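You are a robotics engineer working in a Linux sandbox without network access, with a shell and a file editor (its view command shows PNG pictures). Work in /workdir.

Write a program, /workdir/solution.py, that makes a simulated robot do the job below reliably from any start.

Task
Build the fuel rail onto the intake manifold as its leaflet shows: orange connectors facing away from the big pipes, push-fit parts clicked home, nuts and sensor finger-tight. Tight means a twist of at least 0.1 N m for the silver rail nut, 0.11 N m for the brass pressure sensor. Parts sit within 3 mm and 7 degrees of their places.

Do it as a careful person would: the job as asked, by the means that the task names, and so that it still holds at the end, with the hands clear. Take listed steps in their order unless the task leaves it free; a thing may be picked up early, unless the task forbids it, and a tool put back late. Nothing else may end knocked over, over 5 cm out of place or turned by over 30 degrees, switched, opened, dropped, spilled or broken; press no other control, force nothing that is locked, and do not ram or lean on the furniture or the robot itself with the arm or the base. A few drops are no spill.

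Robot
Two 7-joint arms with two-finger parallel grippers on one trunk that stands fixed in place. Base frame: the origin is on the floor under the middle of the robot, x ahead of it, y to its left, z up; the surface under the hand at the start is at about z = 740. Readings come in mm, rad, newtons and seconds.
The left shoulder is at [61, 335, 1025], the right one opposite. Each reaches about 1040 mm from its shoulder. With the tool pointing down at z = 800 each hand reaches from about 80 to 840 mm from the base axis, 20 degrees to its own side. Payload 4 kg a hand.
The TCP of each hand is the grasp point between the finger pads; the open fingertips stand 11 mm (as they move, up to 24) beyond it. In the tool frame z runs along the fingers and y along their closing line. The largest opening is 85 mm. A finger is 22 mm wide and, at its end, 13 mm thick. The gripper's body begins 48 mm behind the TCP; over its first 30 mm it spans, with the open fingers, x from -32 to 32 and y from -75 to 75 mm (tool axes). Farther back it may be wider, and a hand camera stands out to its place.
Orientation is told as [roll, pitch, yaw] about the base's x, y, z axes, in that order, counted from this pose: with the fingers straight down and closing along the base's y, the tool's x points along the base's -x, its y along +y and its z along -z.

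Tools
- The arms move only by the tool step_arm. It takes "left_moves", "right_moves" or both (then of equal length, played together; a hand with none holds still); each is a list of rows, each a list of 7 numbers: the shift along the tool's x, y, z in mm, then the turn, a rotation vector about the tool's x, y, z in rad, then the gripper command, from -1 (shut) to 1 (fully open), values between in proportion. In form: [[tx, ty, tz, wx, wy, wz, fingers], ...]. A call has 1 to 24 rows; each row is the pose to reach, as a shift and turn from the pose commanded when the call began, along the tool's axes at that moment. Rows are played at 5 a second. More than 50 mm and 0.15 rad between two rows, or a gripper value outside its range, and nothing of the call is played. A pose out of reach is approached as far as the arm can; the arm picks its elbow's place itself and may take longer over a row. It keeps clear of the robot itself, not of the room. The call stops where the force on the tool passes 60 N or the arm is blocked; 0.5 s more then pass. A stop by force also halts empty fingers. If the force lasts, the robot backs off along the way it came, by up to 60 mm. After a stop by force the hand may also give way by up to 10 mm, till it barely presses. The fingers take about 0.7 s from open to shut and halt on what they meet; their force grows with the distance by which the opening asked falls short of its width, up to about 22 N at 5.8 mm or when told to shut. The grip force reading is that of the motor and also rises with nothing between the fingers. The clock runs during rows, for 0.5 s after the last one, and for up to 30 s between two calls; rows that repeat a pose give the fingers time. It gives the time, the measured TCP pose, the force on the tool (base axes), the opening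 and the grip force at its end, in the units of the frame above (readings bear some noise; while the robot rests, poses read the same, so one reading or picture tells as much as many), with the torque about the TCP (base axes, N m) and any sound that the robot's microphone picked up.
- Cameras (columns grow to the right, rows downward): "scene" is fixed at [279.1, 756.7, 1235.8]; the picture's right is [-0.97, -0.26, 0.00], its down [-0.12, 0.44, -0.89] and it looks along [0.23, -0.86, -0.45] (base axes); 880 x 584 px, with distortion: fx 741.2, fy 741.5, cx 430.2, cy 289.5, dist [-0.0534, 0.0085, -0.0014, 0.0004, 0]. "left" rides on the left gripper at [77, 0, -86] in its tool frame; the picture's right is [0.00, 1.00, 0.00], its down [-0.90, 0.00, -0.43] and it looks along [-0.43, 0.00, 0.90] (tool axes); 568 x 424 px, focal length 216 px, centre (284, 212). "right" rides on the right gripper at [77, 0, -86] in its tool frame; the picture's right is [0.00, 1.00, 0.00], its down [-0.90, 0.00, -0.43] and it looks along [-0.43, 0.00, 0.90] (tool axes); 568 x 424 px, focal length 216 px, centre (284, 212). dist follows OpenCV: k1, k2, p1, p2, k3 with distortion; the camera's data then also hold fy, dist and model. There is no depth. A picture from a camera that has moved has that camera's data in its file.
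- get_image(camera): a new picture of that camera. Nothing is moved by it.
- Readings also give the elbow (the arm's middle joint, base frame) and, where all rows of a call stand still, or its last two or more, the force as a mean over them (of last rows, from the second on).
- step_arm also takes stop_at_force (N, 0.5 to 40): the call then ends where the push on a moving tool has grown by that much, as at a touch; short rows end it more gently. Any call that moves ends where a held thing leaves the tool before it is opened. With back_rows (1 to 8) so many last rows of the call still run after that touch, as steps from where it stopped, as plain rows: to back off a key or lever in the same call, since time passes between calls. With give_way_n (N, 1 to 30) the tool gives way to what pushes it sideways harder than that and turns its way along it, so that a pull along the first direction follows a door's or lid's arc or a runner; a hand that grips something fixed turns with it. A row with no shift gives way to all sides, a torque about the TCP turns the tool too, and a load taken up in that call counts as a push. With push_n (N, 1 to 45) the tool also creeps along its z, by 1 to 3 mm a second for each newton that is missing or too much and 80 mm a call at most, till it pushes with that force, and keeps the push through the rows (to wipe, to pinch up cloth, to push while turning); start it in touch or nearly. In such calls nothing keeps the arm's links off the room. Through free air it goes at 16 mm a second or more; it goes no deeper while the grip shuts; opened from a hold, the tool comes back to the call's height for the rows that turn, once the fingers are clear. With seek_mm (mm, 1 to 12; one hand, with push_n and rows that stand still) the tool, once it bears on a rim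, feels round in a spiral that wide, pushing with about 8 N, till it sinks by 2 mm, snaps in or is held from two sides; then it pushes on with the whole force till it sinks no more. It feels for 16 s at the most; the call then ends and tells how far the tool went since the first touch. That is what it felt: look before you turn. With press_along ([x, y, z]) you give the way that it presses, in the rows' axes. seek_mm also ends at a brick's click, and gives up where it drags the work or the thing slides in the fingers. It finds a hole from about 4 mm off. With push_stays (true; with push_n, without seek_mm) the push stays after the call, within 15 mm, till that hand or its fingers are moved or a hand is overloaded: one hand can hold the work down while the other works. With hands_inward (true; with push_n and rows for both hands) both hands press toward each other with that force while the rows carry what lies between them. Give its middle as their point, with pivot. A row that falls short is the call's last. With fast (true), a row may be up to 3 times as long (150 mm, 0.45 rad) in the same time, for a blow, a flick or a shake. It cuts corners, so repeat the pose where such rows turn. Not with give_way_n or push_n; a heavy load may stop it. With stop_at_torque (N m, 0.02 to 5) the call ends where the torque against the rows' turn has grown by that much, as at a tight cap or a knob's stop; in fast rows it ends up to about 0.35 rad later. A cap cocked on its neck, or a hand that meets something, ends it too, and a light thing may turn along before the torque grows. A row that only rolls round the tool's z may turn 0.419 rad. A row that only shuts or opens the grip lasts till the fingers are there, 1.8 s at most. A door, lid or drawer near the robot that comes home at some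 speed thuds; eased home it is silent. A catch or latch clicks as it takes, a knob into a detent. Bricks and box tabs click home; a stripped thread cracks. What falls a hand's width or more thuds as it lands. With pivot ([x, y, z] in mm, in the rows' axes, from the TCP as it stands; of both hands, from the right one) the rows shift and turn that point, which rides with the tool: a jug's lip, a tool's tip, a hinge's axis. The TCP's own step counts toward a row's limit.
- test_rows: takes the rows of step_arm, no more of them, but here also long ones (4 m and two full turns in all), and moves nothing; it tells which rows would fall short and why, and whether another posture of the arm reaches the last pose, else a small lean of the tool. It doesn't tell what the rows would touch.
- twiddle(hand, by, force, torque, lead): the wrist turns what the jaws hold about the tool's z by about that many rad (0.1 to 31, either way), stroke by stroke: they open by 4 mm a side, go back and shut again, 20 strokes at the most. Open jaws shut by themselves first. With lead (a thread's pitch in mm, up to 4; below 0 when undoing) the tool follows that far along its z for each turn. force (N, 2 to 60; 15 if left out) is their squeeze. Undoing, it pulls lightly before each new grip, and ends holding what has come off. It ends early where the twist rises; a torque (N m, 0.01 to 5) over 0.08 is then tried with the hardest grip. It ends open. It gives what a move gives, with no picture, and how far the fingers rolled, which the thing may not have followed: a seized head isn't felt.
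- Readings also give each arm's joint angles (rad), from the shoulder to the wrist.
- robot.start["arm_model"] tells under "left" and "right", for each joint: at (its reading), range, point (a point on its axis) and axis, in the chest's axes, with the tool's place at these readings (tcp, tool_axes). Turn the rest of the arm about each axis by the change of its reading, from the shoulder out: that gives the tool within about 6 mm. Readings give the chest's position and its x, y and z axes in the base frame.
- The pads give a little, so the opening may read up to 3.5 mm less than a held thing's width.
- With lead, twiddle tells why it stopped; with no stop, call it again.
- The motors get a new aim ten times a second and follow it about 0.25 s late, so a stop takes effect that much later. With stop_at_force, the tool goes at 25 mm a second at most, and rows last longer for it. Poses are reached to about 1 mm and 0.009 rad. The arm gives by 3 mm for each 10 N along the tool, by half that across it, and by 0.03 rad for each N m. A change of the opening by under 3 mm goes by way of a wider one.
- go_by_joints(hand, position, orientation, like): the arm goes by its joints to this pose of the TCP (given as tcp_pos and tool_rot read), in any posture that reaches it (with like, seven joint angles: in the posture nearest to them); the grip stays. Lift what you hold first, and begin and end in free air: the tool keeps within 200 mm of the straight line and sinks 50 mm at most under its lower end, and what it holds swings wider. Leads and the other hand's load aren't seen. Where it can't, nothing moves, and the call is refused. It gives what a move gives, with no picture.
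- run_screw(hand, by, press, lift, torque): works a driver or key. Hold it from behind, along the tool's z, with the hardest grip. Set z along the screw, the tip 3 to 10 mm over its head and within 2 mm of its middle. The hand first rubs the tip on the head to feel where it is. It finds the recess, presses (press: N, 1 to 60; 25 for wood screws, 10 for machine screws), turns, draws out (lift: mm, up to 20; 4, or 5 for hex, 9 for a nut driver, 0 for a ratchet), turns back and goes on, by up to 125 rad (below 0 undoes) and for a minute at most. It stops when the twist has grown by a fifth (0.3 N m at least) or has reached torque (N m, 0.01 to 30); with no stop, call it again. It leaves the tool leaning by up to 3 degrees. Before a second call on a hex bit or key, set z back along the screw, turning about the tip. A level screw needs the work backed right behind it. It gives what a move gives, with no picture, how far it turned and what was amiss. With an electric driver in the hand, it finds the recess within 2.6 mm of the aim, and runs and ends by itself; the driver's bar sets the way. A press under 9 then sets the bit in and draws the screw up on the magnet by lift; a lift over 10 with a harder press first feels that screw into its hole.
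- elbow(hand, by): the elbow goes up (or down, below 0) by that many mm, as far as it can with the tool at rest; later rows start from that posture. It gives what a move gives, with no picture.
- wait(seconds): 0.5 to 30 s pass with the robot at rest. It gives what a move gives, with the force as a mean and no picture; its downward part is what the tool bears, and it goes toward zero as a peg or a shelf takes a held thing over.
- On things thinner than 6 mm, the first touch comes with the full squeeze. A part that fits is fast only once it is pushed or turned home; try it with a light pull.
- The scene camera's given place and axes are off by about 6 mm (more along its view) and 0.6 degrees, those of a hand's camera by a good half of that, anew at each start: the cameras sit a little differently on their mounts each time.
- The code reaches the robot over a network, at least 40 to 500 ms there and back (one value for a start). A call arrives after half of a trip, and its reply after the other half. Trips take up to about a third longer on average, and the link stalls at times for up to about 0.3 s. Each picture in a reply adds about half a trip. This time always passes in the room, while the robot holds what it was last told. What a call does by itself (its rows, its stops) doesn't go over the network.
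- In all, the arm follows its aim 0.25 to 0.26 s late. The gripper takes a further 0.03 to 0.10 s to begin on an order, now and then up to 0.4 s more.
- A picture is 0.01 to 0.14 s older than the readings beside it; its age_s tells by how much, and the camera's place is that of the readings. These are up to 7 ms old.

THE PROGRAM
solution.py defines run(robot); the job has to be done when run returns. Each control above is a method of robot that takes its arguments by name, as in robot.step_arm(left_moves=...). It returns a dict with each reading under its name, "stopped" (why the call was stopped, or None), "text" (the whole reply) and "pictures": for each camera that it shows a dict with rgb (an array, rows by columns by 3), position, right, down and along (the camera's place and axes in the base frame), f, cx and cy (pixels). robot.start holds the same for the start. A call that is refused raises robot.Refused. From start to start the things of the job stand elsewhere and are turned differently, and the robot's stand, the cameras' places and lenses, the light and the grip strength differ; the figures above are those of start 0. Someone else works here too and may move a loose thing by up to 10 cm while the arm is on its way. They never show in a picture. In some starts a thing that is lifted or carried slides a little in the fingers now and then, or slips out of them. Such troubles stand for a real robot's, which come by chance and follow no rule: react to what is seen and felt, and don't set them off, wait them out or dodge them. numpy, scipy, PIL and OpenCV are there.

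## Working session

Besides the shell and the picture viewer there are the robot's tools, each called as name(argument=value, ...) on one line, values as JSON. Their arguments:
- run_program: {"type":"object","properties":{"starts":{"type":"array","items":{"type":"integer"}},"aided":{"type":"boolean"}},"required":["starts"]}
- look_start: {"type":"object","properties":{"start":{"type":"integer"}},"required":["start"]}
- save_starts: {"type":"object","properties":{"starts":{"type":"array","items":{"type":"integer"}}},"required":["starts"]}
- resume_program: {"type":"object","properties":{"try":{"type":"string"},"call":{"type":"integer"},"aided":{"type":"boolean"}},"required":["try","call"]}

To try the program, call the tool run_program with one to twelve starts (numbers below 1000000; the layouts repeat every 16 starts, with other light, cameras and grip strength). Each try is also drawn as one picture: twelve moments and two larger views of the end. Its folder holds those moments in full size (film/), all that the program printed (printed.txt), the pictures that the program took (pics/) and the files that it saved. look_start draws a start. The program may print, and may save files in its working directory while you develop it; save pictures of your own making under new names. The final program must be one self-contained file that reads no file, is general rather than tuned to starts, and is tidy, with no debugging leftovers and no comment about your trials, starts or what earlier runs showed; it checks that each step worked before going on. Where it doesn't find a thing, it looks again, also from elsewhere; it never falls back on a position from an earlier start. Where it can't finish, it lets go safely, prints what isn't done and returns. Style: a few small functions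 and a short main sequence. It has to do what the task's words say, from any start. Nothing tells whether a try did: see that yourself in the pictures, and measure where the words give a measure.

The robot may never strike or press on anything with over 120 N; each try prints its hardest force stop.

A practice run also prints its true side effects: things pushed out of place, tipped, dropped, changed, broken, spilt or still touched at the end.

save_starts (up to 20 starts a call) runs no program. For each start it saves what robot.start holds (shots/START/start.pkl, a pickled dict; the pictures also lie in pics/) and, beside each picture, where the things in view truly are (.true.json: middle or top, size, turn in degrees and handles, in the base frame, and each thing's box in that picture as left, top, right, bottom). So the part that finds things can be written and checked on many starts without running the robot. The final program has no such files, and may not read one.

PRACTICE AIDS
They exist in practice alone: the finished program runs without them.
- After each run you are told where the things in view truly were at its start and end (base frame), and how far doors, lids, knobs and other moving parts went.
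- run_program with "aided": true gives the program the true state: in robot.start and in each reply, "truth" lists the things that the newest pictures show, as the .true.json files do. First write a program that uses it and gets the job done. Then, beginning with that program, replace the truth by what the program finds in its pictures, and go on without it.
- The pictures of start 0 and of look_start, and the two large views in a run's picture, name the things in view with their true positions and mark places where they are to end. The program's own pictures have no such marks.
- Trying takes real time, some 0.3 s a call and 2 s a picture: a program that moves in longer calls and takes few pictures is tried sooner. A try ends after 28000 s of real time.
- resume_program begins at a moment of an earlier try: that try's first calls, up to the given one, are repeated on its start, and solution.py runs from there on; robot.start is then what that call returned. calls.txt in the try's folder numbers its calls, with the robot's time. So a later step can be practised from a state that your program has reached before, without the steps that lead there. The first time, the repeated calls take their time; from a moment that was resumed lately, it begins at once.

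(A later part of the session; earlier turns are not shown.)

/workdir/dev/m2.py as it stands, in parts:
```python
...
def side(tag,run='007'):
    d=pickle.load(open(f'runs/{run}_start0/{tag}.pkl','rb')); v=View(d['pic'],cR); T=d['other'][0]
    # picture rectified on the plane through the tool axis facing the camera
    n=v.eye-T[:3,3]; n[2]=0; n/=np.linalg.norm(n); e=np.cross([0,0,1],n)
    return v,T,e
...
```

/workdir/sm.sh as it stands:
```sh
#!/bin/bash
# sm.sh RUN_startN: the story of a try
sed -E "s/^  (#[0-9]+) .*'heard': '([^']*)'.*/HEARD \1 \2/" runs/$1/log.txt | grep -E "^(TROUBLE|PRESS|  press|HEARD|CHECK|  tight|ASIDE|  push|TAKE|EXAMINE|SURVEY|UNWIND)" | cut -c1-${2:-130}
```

run_program(starts=[79,77,88,82,67,68,81,64,73,74,75,92])

```text
start 79: the program ran to its end; ended at 1254 s after 622 calls; force stops 0; side effects: none; picture: runs/028_start79/film.png
truly, at the start (base frame, mm): intake manifold middle [546.0, -28.0, 803.0], turned -87.0 degrees; fuel rail middle [688.0, -54.0, 766.0], turned 91.0 degrees; injector grommet middle [316.0, 30.0, 747.0], turned 106.0 degrees; injector grommet middle [360.0, -7.0, 748.0], turned -8.0 degrees; injector grommet middle [381.0, 153.0, 747.0], turned -162.0 degrees; injector grommet middle [338.0, 194.0, 747.0], turned 178.0 degrees; rail spacer middle [596.0, 251.0, 760.0], turned -30.0 degrees; rail spacer middle [422.0, -180.0, 760.0], turned -81.0 degrees; brass pressure sensor middle [376.0, -127.0, 760.0], turned 121.0 degrees; red pulse damper middle [357.0, -234.0, 757.0], turned 176.0 degrees; fuel injector middle [423.0, 236.0, 748.0], turned -61.0 degrees; fuel injector middle [352.0, 252.0, 748.0], turned 65.0 degrees; fuel injector middle [326.0, 78.0, 748.0], turned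 129.0 degrees; fuel injector middle [386.0, 4.0, 752.0], turned -21.0 degrees; silver rail nut middle [352.0, -59.0, 745.0], turned -169.0 degrees; yellow dust cap middle [460.0, -172.0, 749.0], turned -118.0 degrees
truly, at the end (base frame, mm): intake manifold middle [546.0, -28.0, 803.0], turned -87.0 degrees; fuel rail middle [670.0, -28.0, 756.0], turned 90.0 degrees; injector grommet middle [514.0, 115.0, 768.0], turned 132.0 degrees; injector grommet middle [518.0, 19.0, 768.0], turned 61.0 degrees; injector grommet middle [523.0, -76.0, 768.0], turned 135.0 degrees; injector grommet middle [527.0, -173.0, 768.0], turned 138.0 degrees; rail spacer middle [549.0, 68.0, 825.0], turned -43.0 degrees; rail spacer middle [558.0, -123.0, 825.0], turned -77.0 degrees; brass pressure sensor middle [376.0, -127.0, 760.0], turned 121.0 degrees; red pulse damper middle [357.0, -234.0, 757.0], turned 176.0 degrees; fuel injector middle [506.0, 114.0, 792.0], turned -87.0 degrees; fuel injector middle [510.0, 19.0, 792.0], turned -89.0 degrees; fuel injector middle [515.0, -77.0, 792.0], turned -89.0 degrees; fuel injector middle [519.0, -174.0, 792.0], turned -81.0 degrees; silver rail nut middle [352.0, -59.0, 745.0], turned -169.0 degrees; yellow dust cap middle [460.0, -172.0, 749.0], turned -118.0 degrees
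Stopped: no rail is in sight. Not fitted: rail, nut, nut, damper, sensor, cap, cap

start 77: the program ran to its end; ended at 1851 s after 664 calls; force stops 0; side effects: none; picture: runs/028_start77/film.png
truly, at the start (base frame, mm): intake manifold middle [529.0, 112.0, 803.0], turned -91.0 degrees; fuel rail middle [643.0, 103.0, 778.0], turned -90.0 degrees; injector grommet middle [414.0, 348.0, 747.0], turned 49.0 degrees; injector grommet middle [393.0, 296.0, 747.0], turned -7.0 degrees; injector grommet middle [402.0, -71.0, 747.0], turned -160.0 degrees; injector grommet middle [339.0, -118.0, 747.0], turned 158.0 degrees; rail spacer middle [323.0, 364.0, 760.0], turned 88.0 degrees; rail spacer middle [353.0, -70.0, 760.0], turned -40.0 degrees; brass pressure sensor middle [635.0, -115.0, 751.0], turned 143.0 degrees; red pulse damper middle [322.0, 206.0, 757.0], turned 17.0 degrees; fuel injector middle [494.0, 346.0, 748.0], turned 77.0 degrees; fuel injector middle [336.0, 28.0, 748.0], turned -110.0 degrees; fuel injector middle [387.0, 140.0, 748.0], turned 148.0 degrees; fuel injector middle [305.0, 135.0, 748.0], turned 94.0 degrees; silver rail nut middle [426.0, -114.0, 745.0], turned 27.0 degrees; yellow dust cap middle [596.0, -61.0, 747.0], turned 19.0 degrees
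truly, at the end (base frame, mm): intake manifold middle [526.0, 112.0, 803.0], turned -91.0 degrees; fuel rail middle [518.0, 112.0, 845.0], turned -91.0 degrees; injector grommet middle [504.0, 256.0, 768.0], turned 32.0 degrees; injector grommet middle [502.0, 160.0, 768.0], turned 17.0 degrees; injector grommet middle [497.0, -32.0, 768.0], turned -83.0 degrees; injector grommet middle [499.0, 65.0, 768.0], turned -164.0 degrees; rail spacer middle [537.0, 208.0, 825.0], turned 130.0 degrees; rail spacer middle [533.0, 16.0, 825.0], turned -9.0 degrees; brass pressure sensor middle [500.0, 77.0, 872.0], turned 170.0 degrees; red pulse damper middle [501.0, 152.0, 868.0], turned 84.0 degrees; fuel injector middle [492.0, 65.0, 792.0], turned -91.0 degrees; fuel injector middle [494.0, 160.0, 792.0], turned -90.0 degrees; fuel injector middle [490.0, -31.0, 792.0], turned -93.0 degrees; fuel injector middle [496.0, 257.0, 792.0], turned -92.0 degrees; silver rail nut middle [537.0, 208.0, 855.0], turned 71.0 degrees; yellow dust cap middle [503.0, 264.0, 865.0], turned 134.0 degrees

start 88: the program ran to its end; ended at 966 s after 475 calls; force stops 0; side effects: none; picture: runs/028_start88/film.png
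truly, at the start (base frame, mm): intake manifold middle [491.0, 52.0, 803.0], turned 92.0 degrees; fuel rail middle [593.0, 103.0, 778.0], turned -90.0 degrees; injector grommet middle [525.0, 296.0, 747.0], turned 46.0 degrees; injector grommet middle [411.0, 114.0, 747.0], turned 134.0 degrees; injector grommet middle [275.0, 282.0, 747.0], turned -45.0 degrees; injector grommet middle [336.0, -10.0, 747.0], turned -70.0 degrees; rail spacer middle [325.0, 230.0, 760.0], turned -144.0 degrees; rail spacer middle [510.0, 335.0, 760.0], turned 105.0 degrees; brass pressure sensor middle [267.0, 53.0, 760.0], turned -138.0 degrees; red pulse damper middle [419.0, 225.0, 755.0], turned 54.0 degrees; fuel injector middle [269.0, 121.0, 748.0], turned -91.0 degrees; fuel injector middle [308.0, 331.0, 748.0], turned 105.0 degrees; fuel injector middle [379.0, 334.0, 748.0], turned 40.0 degrees; fuel injector middle [306.0, 136.0, 748.0], turned -116.0 degrees; silver rail nut middle [657.0, 5.0, 745.0], turned 160.0 degrees; yellow dust cap middle [342.0, -135.0, 749.0], turned -12.0 degrees
truly, at the end (base frame, mm): intake manifold middle [491.0, 52.0, 803.0], turned 92.0 degrees; fuel rail middle [593.0, 103.0, 778.0], turned -90.0 degrees; injector grommet middle [515.0, 101.0, 768.0], turned 32.0 degrees; injector grommet middle [512.0, 197.0, 768.0], turned 136.0 degrees; injector grommet middle [393.0, 64.0, 776.0], turned 154.0 degrees; rail spacer middle [486.0, -43.0, 825.0], turned -178.0 degrees; rail spacer middle [481.0, 148.0, 825.0], turned 84.0 degrees; brass pressure sensor middle [267.0, 53.0, 760.0], turned -138.0 degrees; red pulse damper middle [419.0, 225.0, 755.0], turned 54.0 degrees; fuel injector middle [269.0, 121.0, 748.0], turned -91.0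 degrees; fuel injector middle [308.0, 331.0, 748.0], turned 105.0 degrees; fuel injector middle [379.0, 334.0, 748.0], turned 40.0 degrees; fuel injector middle [322.0, 171.0, 748.0], turned -108.0 degrees; silver rail nut middle [657.0, 5.0, 745.0], turned 160.0 degrees; yellow dust cap middle [342.0, -135.0, 749.0], turned -12.0 degrees; silver rail nut middle [301.0, -105.0, 745.0], turned -122.0 degrees
Stopped: no grommet is in sight. Not fitted: grommet, injector, injector, injector, injector, rail, nut, nut, damper, sensor, cap, cap

start 82: the program ran to its end; ended at 1879 s after 686 calls; force stops 0; side effects: none; picture: runs/028_start82/film.png
truly, at the start (base frame, mm): intake manifold middle [487.0, -1.0, 803.0], turned -90.0 degrees; fuel rail middle [618.0, 31.0, 766.0], turned 99.0 degrees; injector grommet middle [275.0, 194.0, 747.0], turned -7.0 degrees; injector grommet middle [286.0, 77.0, 747.0], turned -175.0 degrees; injector grommet middle [295.0, 118.0, 747.0], turned 153.0 degrees; injector grommet middle [263.0, 264.0, 747.0], turned -78.0 degrees; rail spacer middle [335.0, 136.0, 760.0], turned 66.0 degrees; rail spacer middle [282.0, -198.0, 760.0], turned -95.0 degrees; brass pressure sensor middle [374.0, -165.0, 760.0], turned 127.0 degrees; red pulse damper middle [272.0, 135.0, 757.0], turned 47.0 degrees; fuel injector middle [346.0, 239.0, 748.0], turned 37.0 degrees; fuel injector middle [426.0, 254.0, 754.0], turned -16.0 degrees; fuel injector middle [445.0, 221.0, 748.0], turned 177.0 degrees; fuel injector middle [315.0, -36.0, 748.0], turned 22.0 degrees; silver rail nut middle [324.0, -168.0, 745.0], turned 17.0 degrees; yellow dust cap middle [441.0, -248.0, 749.0], turned -28.0 degrees
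truly, at the end (base frame, mm): intake manifold middle [487.0, -1.0, 803.0], turned -90.0 degrees; fuel rail middle [479.0, -1.0, 845.0], turned -90.0 degrees; injector grommet middle [460.0, -49.0, 768.0], turned -97.0 degrees; injector grommet middle [461.0, 143.0, 768.0], turned 105.0 degrees; injector grommet middle [460.0, -145.0, 768.0], turned 38.0 degrees; injector grommet middle [461.0, 47.0, 768.0], turned -147.0 degrees; rail spacer middle [495.0, 95.0, 825.0], turned -47.0 degrees; brass pressure sensor middle [460.0, -36.0, 872.0], turned 167.0 degrees; red pulse damper middle [461.0, 39.0, 868.0], turned 31.0 degrees; fuel injector middle [454.0, 143.0, 792.0], turned -90.0 degrees; fuel injector middle [453.0, -49.0, 792.0], turned -90.0 degrees; fuel injector middle [453.0, 47.0, 792.0], turned -90.0 degrees; fuel injector middle [452.0, -145.0, 792.0], turned -90.0 degrees; yellow dust cap middle [459.0, -153.0, 865.0], turned -17.0 degrees; silver rail nut middle [495.0, 95.0, 855.0], turned 131.0 degrees; yellow dust cap middle [462.0, 151.0, 865.0], turned -46.0 degrees

start 67: the program ran to its end; ended at 1641 s after 642 calls; force stops 0; side effects: none; picture: runs/028_start67/film.png
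truly, at the start (base frame, mm): intake manifold middle [582.0, 102.0, 803.0], turned -90.0 degrees; fuel rail middle [706.0, 135.0, 766.0], turned 92.0 degrees; injector grommet middle [364.0, 353.0, 747.0], turned -40.0 degrees; injector grommet middle [459.0, 365.0, 747.0], turned 95.0 degrees; injector grommet middle [390.0, 134.0, 747.0], turned -170.0 degrees; injector grommet middle [557.0, 333.0, 748.0], turned 153.0 degrees; rail spacer middle [576.0, -113.0, 760.0], turned -164.0 degrees; rail spacer middle [533.0, -143.0, 760.0], turned 29.0 degrees; brass pressure sensor middle [415.0, -138.0, 760.0], turned -135.0 degrees; red pulse damper middle [455.0, -68.0, 757.0], turned 54.0 degrees; fuel injector middle [442.0, 293.0, 748.0], turned -4.0 degrees; fuel injector middle [408.0, 46.0, 748.0], turned 166.0 degrees; fuel injector middle [362.0, 203.0, 748.0], turned -89.0 degrees; fuel injector middle [536.0, 309.0, 748.0], turned 104.0 degrees; silver rail nut middle [653.0, 96.0, 745.0], turned -36.0 degrees; yellow dust cap middle [401.0, -25.0, 749.0], turned -22.0 degrees
truly, at the end (base frame, mm): intake manifold middle [582.0, 103.0, 803.0], turned -90.0 degrees; fuel rail middle [575.0, 102.0, 845.0], turned -90.0 degrees; injector grommet middle [557.0, 246.0, 768.0], turned -47.0 degrees; injector grommet middle [557.0, -41.0, 768.0], turned 110.0 degrees; injector grommet middle [557.0, 55.0, 768.0], turned -156.0 degrees; injector grommet middle [557.0, 151.0, 768.0], turned -43.0 degrees; rail spacer middle [590.0, 6.0, 825.0], turned 174.0 degrees; rail spacer middle [590.0, 199.0, 825.0], turned 46.0 degrees; brass pressure sensor middle [557.0, 67.0, 872.0], turned -89.0 degrees; red pulse damper middle [557.0, 142.0, 868.0], turned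 84.0 degrees; fuel injector middle [549.0, 247.0, 792.0], turned -91.0 degrees; fuel injector middle [549.0, -41.0, 792.0], turned -92.0 degrees; fuel injector middle [549.0, 55.0, 792.0], turned -89.0 degrees; fuel injector middle [549.0, 151.0, 792.0], turned -90.0 degrees; silver rail nut middle [590.0, 199.0, 855.0], turned -62.0 degrees; yellow dust cap middle [557.0, -50.0, 865.0], turned -37.0 degrees

start 68: the program ran to its end; ended at 2132 s after 905 calls; force stops 0; side effects: none; picture: runs/028_start68/film.png
truly, at the start (base frame, mm): intake manifold middle [594.0, 85.0, 803.0], turned -91.0 degrees; fuel rail middle [696.0, 128.0, 766.0], turned 89.0 degrees; injector grommet middle [381.0, 223.0, 747.0], turned -32.0 degrees; injector grommet middle [470.0, 329.0, 747.0], turned 147.0 degrees; injector grommet middle [431.0, 3.0, 747.0], turned 109.0 degrees; injector grommet middle [398.0, 179.0, 747.0], turned -178.0 degrees; rail spacer middle [391.0, 48.0, 760.0], turned -134.0 degrees; rail spacer middle [498.0, -84.0, 760.0], turned -124.0 degrees; brass pressure sensor middle [379.0, 4.0, 760.0], turned 58.0 degrees; red pulse damper middle [404.0, -99.0, 756.0], turned 110.0 degrees; fuel injector middle [432.0, 122.0, 748.0], turned -113.0 degrees; fuel injector middle [668.0, 357.0, 748.0], turned 2.0 degrees; fuel injector middle [570.0, 342.0, 748.0], turned -88.0 degrees; fuel injector middle [438.0, 234.0, 751.0], turned -32.0 degrees; silver rail nut middle [451.0, -88.0, 745.0], turned 25.0 degrees; yellow dust cap middle [442.0, 197.0, 747.0], turned 163.0 degrees
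truly, at the end (base frame, mm): intake manifold middle [592.0, 86.0, 803.0], turned -92.0 degrees; fuel rail middle [583.0, 86.0, 845.0], turned -92.0 degrees; injector grommet middle [567.0, 135.0, 768.0], turned -17.0 degrees; injector grommet middle [571.0, 230.0, 768.0], turned 174.0 degrees; injector grommet middle [564.0, 39.0, 768.0], turned 157.0 degrees; injector grommet middle [561.0, -57.0, 768.0], turned 143.0 degrees; rail spacer middle [602.0, 181.0, 825.0], turned -126.0 degrees; rail spacer middle [596.0, -10.0, 825.0], turned -129.0 degrees; brass pressure sensor middle [564.0, 51.0, 872.0], turned 61.0 degrees; red pulse damper middle [566.0, 126.0, 868.0], turned -12.0 degrees; fuel injector middle [560.0, 135.0, 792.0], turned -91.0 degrees; fuel injector middle [563.0, 231.0, 792.0], turned -91.0 degrees; fuel injector middle [557.0, 39.0, 792.0], turned -92.0 degrees; fuel injector middle [553.0, -57.0, 792.0], turned -93.0 degrees; silver rail nut middle [603.0, 181.0, 855.0], turned 37.0 degrees; yellow dust cap middle [560.0, -66.0, 865.0], turned -166.0 degrees

start 81: the program ran to its end; ended at 2128 s after 772 calls; force stops 0; side effects: none; picture: runs/028_start81/film.png
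truly, at the start (base frame, mm): intake manifold middle [482.0, 152.0, 803.0], turned -90.0 degrees; fuel rail middle [593.0, 153.0, 778.0], turned -90.0 degrees; injector grommet middle [321.0, 224.0, 747.0], turned 59.0 degrees; injector grommet middle [296.0, 167.0, 747.0], turned 128.0 degrees; injector grommet middle [319.0, -9.0, 751.0], turned -169.0 degrees; injector grommet middle [481.0, -61.0, 747.0], turned -80.0 degrees; rail spacer middle [366.0, -56.0, 760.0], turned -111.0 degrees; rail spacer middle [298.0, 354.0, 760.0], turned -10.0 degrees; brass pressure sensor middle [302.0, 395.0, 760.0], turned -173.0 degrees; red pulse damper middle [317.0, 18.0, 760.0], turned -1.0 degrees; fuel injector middle [367.0, 400.0, 748.0], turned -172.0 degrees; fuel injector middle [303.0, 285.0, 748.0], turned -103.0 degrees; fuel injector middle [405.0, 240.0, 782.0], turned -160.0 degrees; fuel injector middle [412.0, 126.0, 748.0], turned 14.0 degrees; silver rail nut middle [443.0, -59.0, 745.0], turned -140.0 degrees; yellow dust cap middle [305.0, 62.0, 747.0], turned -166.0 degrees
truly, at the end (base frame, mm): intake manifold middle [482.0, 152.0, 803.0], turned -90.0 degrees; fuel rail middle [474.0, 152.0, 845.0], turned -90.0 degrees; injector grommet middle [456.0, 200.0, 768.0], turned 26.0 degrees; injector grommet middle [455.0, 105.0, 768.0], turned 68.0 degrees; injector grommet middle [456.0, 9.0, 768.0], turned 118.0 degrees; injector grommet middle [456.0, 296.0, 768.0], turned -21.0 degrees; rail spacer middle [489.0, 56.0, 825.0], turned -71.0 degrees; brass pressure sensor middle [456.0, 117.0, 872.0], turned 117.0 degrees; red pulse damper middle [456.0, 192.0, 868.0], turned 16.0 degrees; fuel injector middle [448.0, 104.0, 792.0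], turned -91.0 degrees; fuel injector middle [448.0, 200.0, 792.0], turned -90.0 degrees; fuel injector middle [448.0, 9.0, 792.0], turned -92.0 degrees; fuel injector middle [448.0, 296.0, 792.0], turned -89.0 degrees; yellow dust cap middle [456.0, 0.0, 865.0], turned 31.0 degrees; yellow dust cap middle [456.0, 304.0, 865.0], turned 145.0 degrees; relief cap middle [385.0, 455.0, 749.0], turned -90.0 degrees

start 64: the program ran to its end; ended at 1606 s after 565 calls; force stops 0; side effects: none; picture: runs/028_start64/film.png
truly, at the start (base frame, mm): intake manifold middle [550.0, 1.0, 803.0], turned -90.0 degrees; fuel rail middle [643.0, 3.0, 778.0], turned -90.0 degrees; injector grommet middle [381.0, 195.0, 747.0], turned 130.0 degrees; injector grommet middle [358.0, -10.0, 747.0], turned -179.0 degrees; injector grommet middle [432.0, -204.0, 747.0], turned 174.0 degrees; injector grommet middle [435.0, 254.0, 747.0], turned 137.0 degrees; rail spacer middle [362.0, -83.0, 760.0], turned -148.0 degrees; rail spacer middle [480.0, -284.0, 760.0], turned -66.0 degrees; brass pressure sensor middle [330.0, -221.0, 760.0], turned 144.0 degrees; red pulse damper middle [368.0, 144.0, 757.0], turned -89.0 degrees; fuel injector middle [360.0, 92.0, 748.0], turned 178.0 degrees; fuel injector middle [495.0, 240.0, 748.0], turned -167.0 degrees; fuel injector middle [322.0, 183.0, 748.0], turned -150.0 degrees; fuel injector middle [699.0, 7.0, 748.0], turned 0.0 degrees; silver rail nut middle [381.0, -201.0, 745.0], turned 9.0 degrees; yellow dust cap middle [478.0, -6.0, 749.0], turned 65.0 degrees
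truly, at the end (base frame, mm): intake manifold middle [550.0, 1.0, 803.0], turned -90.0 degrees; fuel rail middle [543.0, 0.0, 845.0], turned -90.0 degrees; injector grommet middle [525.0, -144.0, 768.0], turned 91.0 degrees; injector grommet middle [524.0, 49.0, 768.0], turned -123.0 degrees; injector grommet middle [525.0, -47.0, 768.0], turned 107.0 degrees; injector grommet middle [524.0, 145.0, 768.0], turned 130.0 degrees; rail spacer middle [558.0, 96.0, 825.0], turned -130.0 degrees; brass pressure sensor middle [525.0, -35.0, 872.0], turned -177.0 degrees; red pulse damper middle [524.0, 40.0, 868.0], turned -88.0 degrees; fuel injector middle [517.0, -48.0, 792.0], turned -88.0 degrees; fuel injector middle [516.0, 48.0, 792.0], turned -89.0 degrees; fuel injector middle [518.0, -144.0, 792.0], turned -90.0 degrees; fuel injector middle [516.0, 144.0, 792.0], turned -89.0 degrees; silver rail nut middle [558.0, 97.0, 855.0], turned -31.0 degrees; yellow dust cap middle [526.0, -152.0, 865.0], turned 7.0 degrees; yellow dust cap middle [524.0, 152.0, 865.0], turned 132.0 degrees

start 73: the program ran to its end; ended at 2167 s after 897 calls; force stops 0; side effects: none; picture: runs/028_start73/film.png
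truly, at the start (base frame, mm): intake manifold middle [546.0, 42.0, 803.0], turned -89.0 degrees; fuel rail middle [643.0, 53.0, 778.0], turned -90.0 degrees; injector grommet middle [562.0, 256.0, 747.0], turned 96.0 degrees; injector grommet middle [591.0, 307.0, 747.0], turned 36.0 degrees; injector grommet middle [373.0, 122.0, 747.0], turned -70.0 degrees; injector grommet middle [382.0, -41.0, 747.0], turned -131.0 degrees; rail spacer middle [420.0, 295.0, 760.0], turned -172.0 degrees; rail spacer middle [427.0, -99.0, 760.0], turned -176.0 degrees; brass pressure sensor middle [363.0, 193.0, 760.0], turned -8.0 degrees; red pulse damper middle [374.0, 41.0, 759.0], turned 178.0 degrees; fuel injector middle [324.0, 253.0, 748.0], turned 116.0 degrees; fuel injector middle [465.0, 294.0, 748.0], turned -3.0 degrees; fuel injector middle [401.0, 51.0, 748.0], turned -142.0 degrees; fuel injector middle [485.0, 48.0, 749.0], turned 0.0 degrees; silver rail nut middle [339.0, -23.0, 745.0], turned 148.0 degrees; yellow dust cap middle [311.0, 193.0, 749.0], turned -6.0 degrees
truly, at the end (base frame, mm): intake manifold middle [546.0, 42.0, 803.0], turned -89.0 degrees; fuel rail middle [539.0, 42.0, 845.0], turned -89.0 degrees; injector grommet middle [523.0, -102.0, 768.0], turned 38.0 degrees; injector grommet middle [520.0, -6.0, 768.0], turned 10.0 degrees; injector grommet middle [518.0, 186.0, 768.0], turned -61.0 degrees; injector grommet middle [519.0, 91.0, 768.0], turned -64.0 degrees; rail spacer middle [555.0, -53.0, 825.0], turned 149.0 degrees; rail spacer middle [552.0, 139.0, 825.0], turned -145.0 degrees; brass pressure sensor middle [521.0, 7.0, 872.0], turned -61.0 degrees; red pulse damper middle [520.0, 82.0, 868.0], turned -89.0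 degrees; fuel injector middle [512.0, 90.0, 792.0], turned -90.0 degrees; fuel injector middle [515.0, -102.0, 792.0], turned -90.0 degrees; fuel injector middle [510.0, 186.0, 792.0], turned -91.0 degrees; fuel injector middle [513.0, -6.0, 792.0], turned -89.0 degrees; silver rail nut middle [556.0, -53.0, 855.0], turned 163.0 degrees; yellow dust cap middle [518.0, 194.0, 865.0], turned -21.0 degrees

start 74: the program ran to its end; ended at 2048 s after 638 calls; force stops 0; side effects: none; picture: runs/028_start74/film.png
truly, at the start (base frame, mm): intake manifold middle [590.0, -2.0, 803.0], turned -88.0 degrees; fuel rail middle [693.0, 3.0, 778.0], turned -90.0 degrees; injector grommet middle [512.0, -20.0, 747.0], turned 159.0 degrees; injector grommet middle [586.0, 247.0, 747.0], turned 141.0 degrees; injector grommet middle [514.0, 65.0, 747.0], turned 5.0 degrees; injector grommet middle [402.0, -179.0, 747.0], turned -153.0 degrees; rail spacer middle [446.0, 241.0, 760.0], turned -73.0 degrees; rail spacer middle [370.0, 224.0, 760.0], turned -123.0 degrees; brass pressure sensor middle [465.0, -199.0, 760.0], turned -90.0 degrees; red pulse damper middle [437.0, -131.0, 757.0], turned 167.0 degrees; fuel injector middle [540.0, 82.0, 755.0], turned 72.0 degrees; fuel injector middle [401.0, -26.0, 748.0], turned 90.0 degrees; fuel injector middle [483.0, 308.0, 748.0], turned 132.0 degrees; fuel injector middle [389.0, 80.0, 748.0], turned 125.0 degrees; silver rail nut middle [438.0, 20.0, 745.0], turned 161.0 degrees; yellow dust cap middle [510.0, -163.0, 749.0], turned 116.0 degrees
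truly, at the end (base frame, mm): intake manifold middle [590.0, -2.0, 803.0], turned -88.0 degrees; fuel rail middle [582.0, -2.0, 845.0], turned -88.0 degrees; injector grommet middle [563.0, 45.0, 768.0], turned 26.0 degrees; injector grommet middle [566.0, -50.0, 768.0], turned -162.0 degrees; injector grommet middle [559.0, 141.0, 768.0], turned -153.0 degrees; injector grommet middle [569.0, -146.0, 768.0], turned -153.0 degrees; rail spacer middle [594.0, 94.0, 825.0], turned -86.0 degrees; rail spacer middle [602.0, -98.0, 825.0], turned -145.0 degrees; brass pressure sensor middle [565.0, -38.0, 872.0], turned -122.0 degrees; red pulse damper middle [563.0, 37.0, 868.0], turned 172.0 degrees; fuel injector middle [558.0, -51.0, 792.0], turned -87.0 degrees; fuel injector middle [552.0, 141.0, 792.0], turned -86.0 degrees; fuel injector middle [555.0, 45.0, 792.0], turned -88.0 degrees; fuel injector middle [562.0, -147.0, 792.0], turned -89.0 degrees; silver rail nut middle [601.0, -98.0, 855.0], turned 119.0 degrees; yellow dust cap middle [559.0, 149.0, 865.0], turned 104.0 degrees

start 75: the program ran to its end; ended at 1662 s after 572 calls; force stops 0; side effects: none; picture: runs/028_start75/film.png
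truly, at the start (base frame, mm): intake manifold middle [532.0, 103.0, 803.0], turned -90.0 degrees; fuel rail middle [686.0, 55.0, 766.0], turned -91.0 degrees; injector grommet middle [342.0, 257.0, 747.0], turned -100.0 degrees; injector grommet middle [632.0, 301.0, 747.0], turned 128.0 degrees; injector grommet middle [339.0, 25.0, 747.0], turned 175.0 degrees; injector grommet middle [349.0, 214.0, 747.0], turned 69.0 degrees; rail spacer middle [485.0, -124.0, 760.0], turned -134.0 degrees; rail spacer middle [596.0, -118.0, 760.0], turned 136.0 degrees; brass pressure sensor middle [406.0, 11.0, 760.0], turned -42.0 degrees; red pulse damper middle [407.0, -63.0, 757.0], turned -123.0 degrees; fuel injector middle [329.0, 127.0, 748.0], turned -127.0 degrees; fuel injector middle [414.0, 351.0, 748.0], turned -69.0 degrees; fuel injector middle [322.0, -47.0, 748.0], turned -66.0 degrees; fuel injector middle [457.0, 27.0, 782.0], turned -176.0 degrees; silver rail nut middle [391.0, -129.0, 745.0], turned -107.0 degrees; yellow dust cap middle [385.0, 61.0, 749.0], turned 39.0 degrees
truly, at the end (base frame, mm): intake manifold middle [532.0, 103.0, 803.0], turned -90.0 degrees; fuel rail middle [524.0, 103.0, 845.0], turned -90.0 degrees; injector grommet middle [507.0, 151.0, 768.0], turned 142.0 degrees; injector grommet middle [507.0, 246.0, 768.0], turned -147.0 degrees; injector grommet middle [506.0, -41.0, 768.0], turned 30.0 degrees; rail spacer middle [540.0, 7.0, 825.0], turned -136.0 degrees; rail spacer middle [541.0, 199.0, 825.0], turned -176.0 degrees; brass pressure sensor middle [506.0, 68.0, 872.0], turned -51.0 degrees; red pulse damper middle [506.0, 143.0, 868.0], turned -85.0 degrees; fuel injector middle [499.0, 151.0, 792.0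], turned -91.0 degrees; fuel injector middle [498.0, -42.0, 792.0], turned -87.0 degrees; fuel injector middle [499.0, 247.0, 792.0], turned -90.0 degrees; fuel injector middle [499.0, 55.0, 792.0], turned -92.0 degrees; silver rail nut middle [540.0, 199.0, 855.0], turned -81.0 degrees; yellow dust cap middle [506.0, -49.0, 865.0], turned 38.0 degrees; silver rail nut middle [540.0, 7.0, 855.0], turned 57.0 degrees

start 92: the program ran to its end; ended at 1845 s after 683 calls; force stops 0; side effects: none; picture: runs/028_start92/film.png
truly, at the start (base frame, mm): intake manifold middle [434.0, 86.0, 803.0], turned -90.0 degrees; fuel rail middle [543.0, 103.0, 778.0], turned -90.0 degrees; injector grommet middle [360.0, 154.0, 747.0], turned -92.0 degrees; injector grommet middle [276.0, 185.0, 747.0], turned -129.0 degrees; injector grommet middle [268.0, 140.0, 747.0], turned -123.0 degrees; injector grommet middle [239.0, 307.0, 747.0], turned -169.0 degrees; rail spacer middle [283.0, 229.0, 760.0], turned 84.0 degrees; rail spacer middle [303.0, -40.0, 760.0], turned 25.0 degrees; brass pressure sensor middle [344.0, -53.0, 760.0], turned 11.0 degrees; red pulse damper middle [224.0, -83.0, 757.0], turned 70.0 degrees; fuel injector middle [343.0, 336.0, 748.0], turned 38.0 degrees; fuel injector middle [429.0, 305.0, 749.0], turned -120.0 degrees; fuel injector middle [253.0, 349.0, 748.0], turned -63.0 degrees; fuel injector middle [209.0, 86.0, 748.0], turned -150.0 degrees; silver rail nut middle [257.0, -21.0, 745.0], turned -118.0 degrees; yellow dust cap middle [214.0, -181.0, 749.0], turned -48.0 degrees
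truly, at the end (base frame, mm): intake manifold middle [434.0, 85.0, 803.0], turned -90.0 degrees; fuel rail middle [426.0, 85.0, 845.0], turned -90.0 degrees; injector grommet middle [409.0, -59.0, 768.0], turned 118.0 degrees; injector grommet middle [408.0, 37.0, 768.0], turned 152.0 degrees; injector grommet middle [408.0, 229.0, 768.0], turned 160.0 degrees; injector grommet middle [408.0, 133.0, 768.0], turned 116.0 degrees; rail spacer middle [443.0, -10.0, 825.0], turned 65.0 degrees; brass pressure sensor middle [408.0, 50.0, 872.0], turned 130.0 degrees; red pulse damper middle [408.0, 125.0, 868.0], turned 128.0 degrees; fuel injector middle [401.0, 37.0, 792.0], turned -89.0 degrees; fuel injector middle [400.0, 229.0, 792.0], turned -90.0 degrees; fuel injector middle [400.0, 133.0, 792.0], turned -90.0 degrees; fuel injector middle [401.0, -59.0, 792.0], turned -91.0 degrees; silver rail nut middle [442.0, 181.0, 855.0], turned -84.0 degrees; yellow dust cap middle [408.0, -67.0, 865.0], turned 20.0 degrees; silver rail nut middle [442.0, -11.0, 855.0], turned -77.0 degrees
```

```bash
cd /workdir; cp -r src src_v8
for s in 77 82 67 68 81 64 73 74 75 92; do echo "== $s"; ./sm.sh 028_start$s | grep -E "TROUBLE|PRESS|pop|UNWIND|thud|ASIDE"; done; echo; echo ==== 88; ./sm.sh 028_start88 150 | head -50;  echo ==== 79; ./sm.sh 028_start79 150 | grep -A30 -m1 "TAKE injector" | grep -E "CHECK|HEARD|TROU|PRESS"; ./sm.sh 028_start79 150 | grep -E "CHECK injector|HEARD|TROU|PRESS|rail"
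```

```text
== 77
== 82
TROUBLE no sensor lies where one was seen
== 67
TROUBLE the fingers did not shut on the nut
== 68
UNWIND left [0.377, 0.714, 1.121, 1.306, -0.632, 1.492, -2.461]
UNWIND left [0.178, 0.483, -0.351, 1.749, 0.201, 0.941, -0.606]
TROUBLE no grommet lies where one was seen
HEARD #324 pop
PRESS injector [560.5 -57.3 753.3] tilt 0.2 yaw -91.9 15 0.152
HEARD #582 pop, pop, pop
PRESS injector [560.3 -57.2 753.5] tilt 0.2 yaw -91.9 3 0.291
PRESS injector [563.5 38.8 753.6] tilt 0.2 yaw -91.9 3 0.269
PRESS injector [566.7 134.7 753.6] tilt 0.2 yaw -91.9 3 0.296
PRESS injector [569.9 230.7 753.6] tilt 0.2 yaw -91.9 3 0.351
PRESS injector [560.3 -57.2 753.5] tilt 0.2 yaw -91.9 3 0.291
TROUBLE no nut is in sight
UNWIND right [1.627, 0.902, 0.838, 1.918, -0.991, -0.262, 0.023]
== 81
UNWIND left [0.379, 0.447, 1.108, 1.379, -0.398, 1.553, -2.447]
ASIDE injector
TROUBLE no grommet lies where one was seen
UNWIND left [0.824, 0.504, 0.808, 2.079, -0.527, 0.773, -0.468]
TROUBLE the injector is not home
HEARD #401 pop
UNWIND left [-0.499, 0.36, -0.628, 2.531, 0.607, 0.374, 0.904]
== 64
UNWIND right [-0.689, 0.674, -1.443, 1.587, 0.67, 1.478, 2.351]
HEARD #395 pop
PRESS injector [523.2 144.1 753.7] tilt 0.3 yaw -89.4 51 0.355
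PRESS injector [524.2 48.1 753.5] tilt 0.3 yaw -89.4 51 0.283
PRESS injector [525.2 -47.9 753.2] tilt 0.3 yaw -89.4 51 0.289
PRESS injector [526.3 -143.9 753.0] tilt 0.3 yaw -89.4 51 0.373
== 73
TROUBLE the left hand did not get through: stopped in row 1 (left hand): the held thing left the tool; the commanded pose is now t
TROUBLE the fingers did not shut on the injector
TROUBLE the fingers met something beside the injector
HEARD #387 pop
UNWIND left [1.229, 1.157, 1.107, 1.737, -0.278, 0.984, -1.696]
PRESS injector [519.2 90.0 753.6] tilt 0.2 yaw -88.9 1 0.051
PRESS injector [520.9 -5.4 753.5] tilt 0.3 yaw -89.0 1 0.115
PRESS injector [517.5 186.5 753.6] tilt 0.3 yaw -89.0 2 0.038
TROUBLE the damper found no way in
TROUBLE the right hand did not get through: stopped in row 1 (right hand): the held thing left the tool; the commanded pose is now
== 74
ASIDE injector
TROUBLE no grommet lies where one was seen
UNWIND left [1.192, 0.726, 1.021, 1.892, -0.754, 0.969, -1.651]
PRESS cap [559.0 149.2 854.2] tilt 0.1 yaw -13.0 0 0.146
UNWIND right [-0.311, 0.106, 0.178, 1.686, -0.019, 1.349, 0.485]
== 75
UNWIND left [1.674, 1.206, 0.922, 1.787, 0.103, 0.925, -2.072]
HEARD #259 pop
UNWIND right [0.738, 0.55, -0.07, 2.03, 0.061, 0.572, -0.436]
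PRESS injector [505.6 54.4 753.7] tilt 0.4 yaw -90.0 1 0.155
PRESS injector [505.6 -41.6 753.7] tilt 0.4 yaw -90.0 1 0.137
PRESS cap [506.2 254.2 854.1] tilt 0.1 yaw -90.0 2 0.039
UNWIND left [-0.36, 0.115, 0.136, 1.676, -0.019, 1.347, 0.499]
== 92
UNWIND left [0.417, 0.59, 1.143, 1.314, -0.531, 1.557, -2.482]
UNWIND right [1.487, 0.829, 0.883, 1.717, -0.927, 0.747, 0.569]
TROUBLE the fingers did not shut on the grommet
PRESS cap [407.9 236.5 854.5] tilt 0.3 yaw 105.1 7 0.178

==== 88
SURVEY [517.2 52.9 739.7] tilt 0.0 yaw 91.7 
EXAMINE spacer [509.9 334.7 739.4] tilt 0.0 yaw 127.8 -> [509.8 334.4 739.7] tilt 0.1 yaw 68.2 0.475
TAKE spacer left 18 lean 0.084 0.016 T 0.0 [480.4 147.9 804.7] tilt 0.0 yaw 46.7
CHECK spacer 1 [0.1 0.1 0.2] tilt 0.5 yaw 0.1 0.441 0
UNWIND right [0.929, 0.953, -0.213, 1.089, 0.192, 1.117, -0.049]
EXAMINE spacer [325.3 230.0 739.6] tilt 0.1 yaw -156.6 -> [324.9 230.0 739.1] tilt 0.1 yaw -156.2 0.753
TAKE spacer right 18 lean 0.071 0.069 T 0.0 [486.1 -44.1 804.6] tilt 0.1 yaw 166.8
CHECK spacer 1 [-0.0 -0.2 -0.7] tilt 1.2 yaw -0.1 0.619 0
EXAMINE grommet [275.1 281.5 739.5] tilt 0.0 yaw -55.1 -> [274.6 282.1 739.7] tilt 0.0 yaw -55.1 0.848
TAKE grommet right 18 lean 14.977 15.065 T 0.0 [521.5 -90.5 759.9] tilt 0.1 yaw 16.6
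HEARD #205 thud
TROUBLE the right hand did not get through: stopped in row 22 (right hand): the held thing left the tool; the commanded pose is now the measured one
SURVEY [517.1 52.8 739.6] tilt 0.0 yaw 91.6 
EXAMINE grommet [411.0 113.7 739.6] tilt 0.0 yaw 21.1 -> [411.0 114.0 739.8] tilt 0.0 yaw 29.6 0.488
TAKE grommet left 18 lean 0.036 0.035 T 0.0 [513.0 196.8 760.5] tilt 0.0 yaw 31.6
CHECK grommet 1 [-0.1 -0.0 0.5] tilt 0.3 yaw -0.0 0.533 0
EXAMINE grommet [525.5 295.9 739.5] tilt 0.0 yaw 0.0 -> [525.9 295.8 739.6] tilt 0.0 yaw 0.1 0.704
TAKE grommet left 18 lean 0.033 0.081 T 0.0 [515.7 100.6 760.8] tilt 0.1 yaw -13.3
CHECK grommet 1 [-0.0 -0.1 0.1] tilt 0.2 yaw -0.0 0.598 0
EXAMINE grommet [336.6 -9.8 739.8] tilt 0.0 yaw 8.5 -> [336.4 -10.2 739.8] tilt 0.0 yaw 8.4 0.741
TAKE grommet left 18 lean 0.041 0.063 T 0.0 [518.6 4.8 760.8] tilt 0.1 yaw 76.8
CHECK grommet 1 [-0.2 -0.1 0.1] tilt 0.7 yaw -0.0 0.502 0
TROUBLE no grommet is in sight
SURVEY [517.1 53.0 739.7] tilt 0.0 yaw 91.7 
TROUBLE no grommet is in sight
SURVEY [517.1 52.8 739.7] tilt 0.1 yaw 91.6 
TROUBLE no grommet is in sight
SURVEY [517.0 52.8 739.7] tilt 0.0 yaw 91.7 
EXAMINE grommet [389.0 -226.5 739.8] tilt 0.0 yaw 6.1 -> [388.6 -226.5 739.8] tilt 0.0 yaw 6.1 0.396
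TROUBLE no grommet lies where one was seen
SURVEY [517.2 53.0 739.7] tilt 0.0 yaw 91.7 
TROUBLE no grommet is in sight
SURVEY [517.2 52.9 739.7] tilt 0.0 yaw 91.7 
TROUBLE no grommet is in sight
SURVEY [517.2 53.0 739.6] tilt 0.0 yaw 91.7 
TROUBLE no grommet is in sight
==== 79
CHECK grommet 1 [-0.1 0.2 -1.1] tilt 0.7 yaw -0.0 0.49 0
PRESS injector [526.6 -172.7 753.2] tilt 0.0 yaw -87.3 15 0.06
HEARD #254 snap
CHECK injector 1 [0.2 -0.3 0.4] tilt 0.2 yaw 1.2 0.446 -1
HEARD #314 snap
CHECK injector 1 [0.3 0.0 0.4] tilt 0.3 yaw 0.4 0.322 -1
HEARD #358 snap
CHECK injector 1 [-0.2 -0.6 0.3] tilt 0.5 yaw -0.4 0.528 -1
TROUBLE no grommet is in sight
PRESS injector [526.6 -172.7 753.2] tilt 0.0 yaw -87.3 15 0.06
HEARD #254 snap
CHECK injector 1 [0.2 -0.3 0.4] tilt 0.2 yaw 1.2 0.446 -1
HEARD #314 snap
CHECK injector 1 [0.3 0.0 0.4] tilt 0.3 yaw 0.4 0.322 -1
HEARD #358 snap
CHECK injector 1 [-0.2 -0.6 0.3] tilt 0.5 yaw -0.4 0.528 -1
HEARD #398 snap
CHECK injector 1 [-0.1 -0.3 -0.1] tilt 0.0 yaw 0.0 0.598 -1
EXAMINE rail [705.8 -53.7 761.1] tilt 0.4 yaw 91.4 -> [705.9 -53.1 760.5] tilt 0.1 yaw 91.5 0.685
TAKE rail right 20 lean 21.631 21.761 T 0.0 [676.8 -29.1 761.1] tilt 0.0 yaw 90.1
EXAMINE rail [676.8 -29.1 761.1] tilt 0.0 yaw 90.1 -> [676.8 -28.6 760.6] tilt 0.1 yaw 90.2 0.671
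TAKE rail right 20 lean 22.952 23.036 T 0.2 [520.1 -29.2 840.5] tilt 0.1 yaw -87.3
HEARD #434 thud
TROUBLE the right hand did not get through: stopped in row 14 (right hand): the held thing left the tool; the commanded pose is now the measured one
TROUBLE no rail is in sight
TROUBLE no rail is in sight
TROUBLE no rail is in sight
TROUBLE no rail is in sight
TROUBLE no rail is in sight
TROUBLE no rail is in sight
TROUBLE no rail is in sight
```

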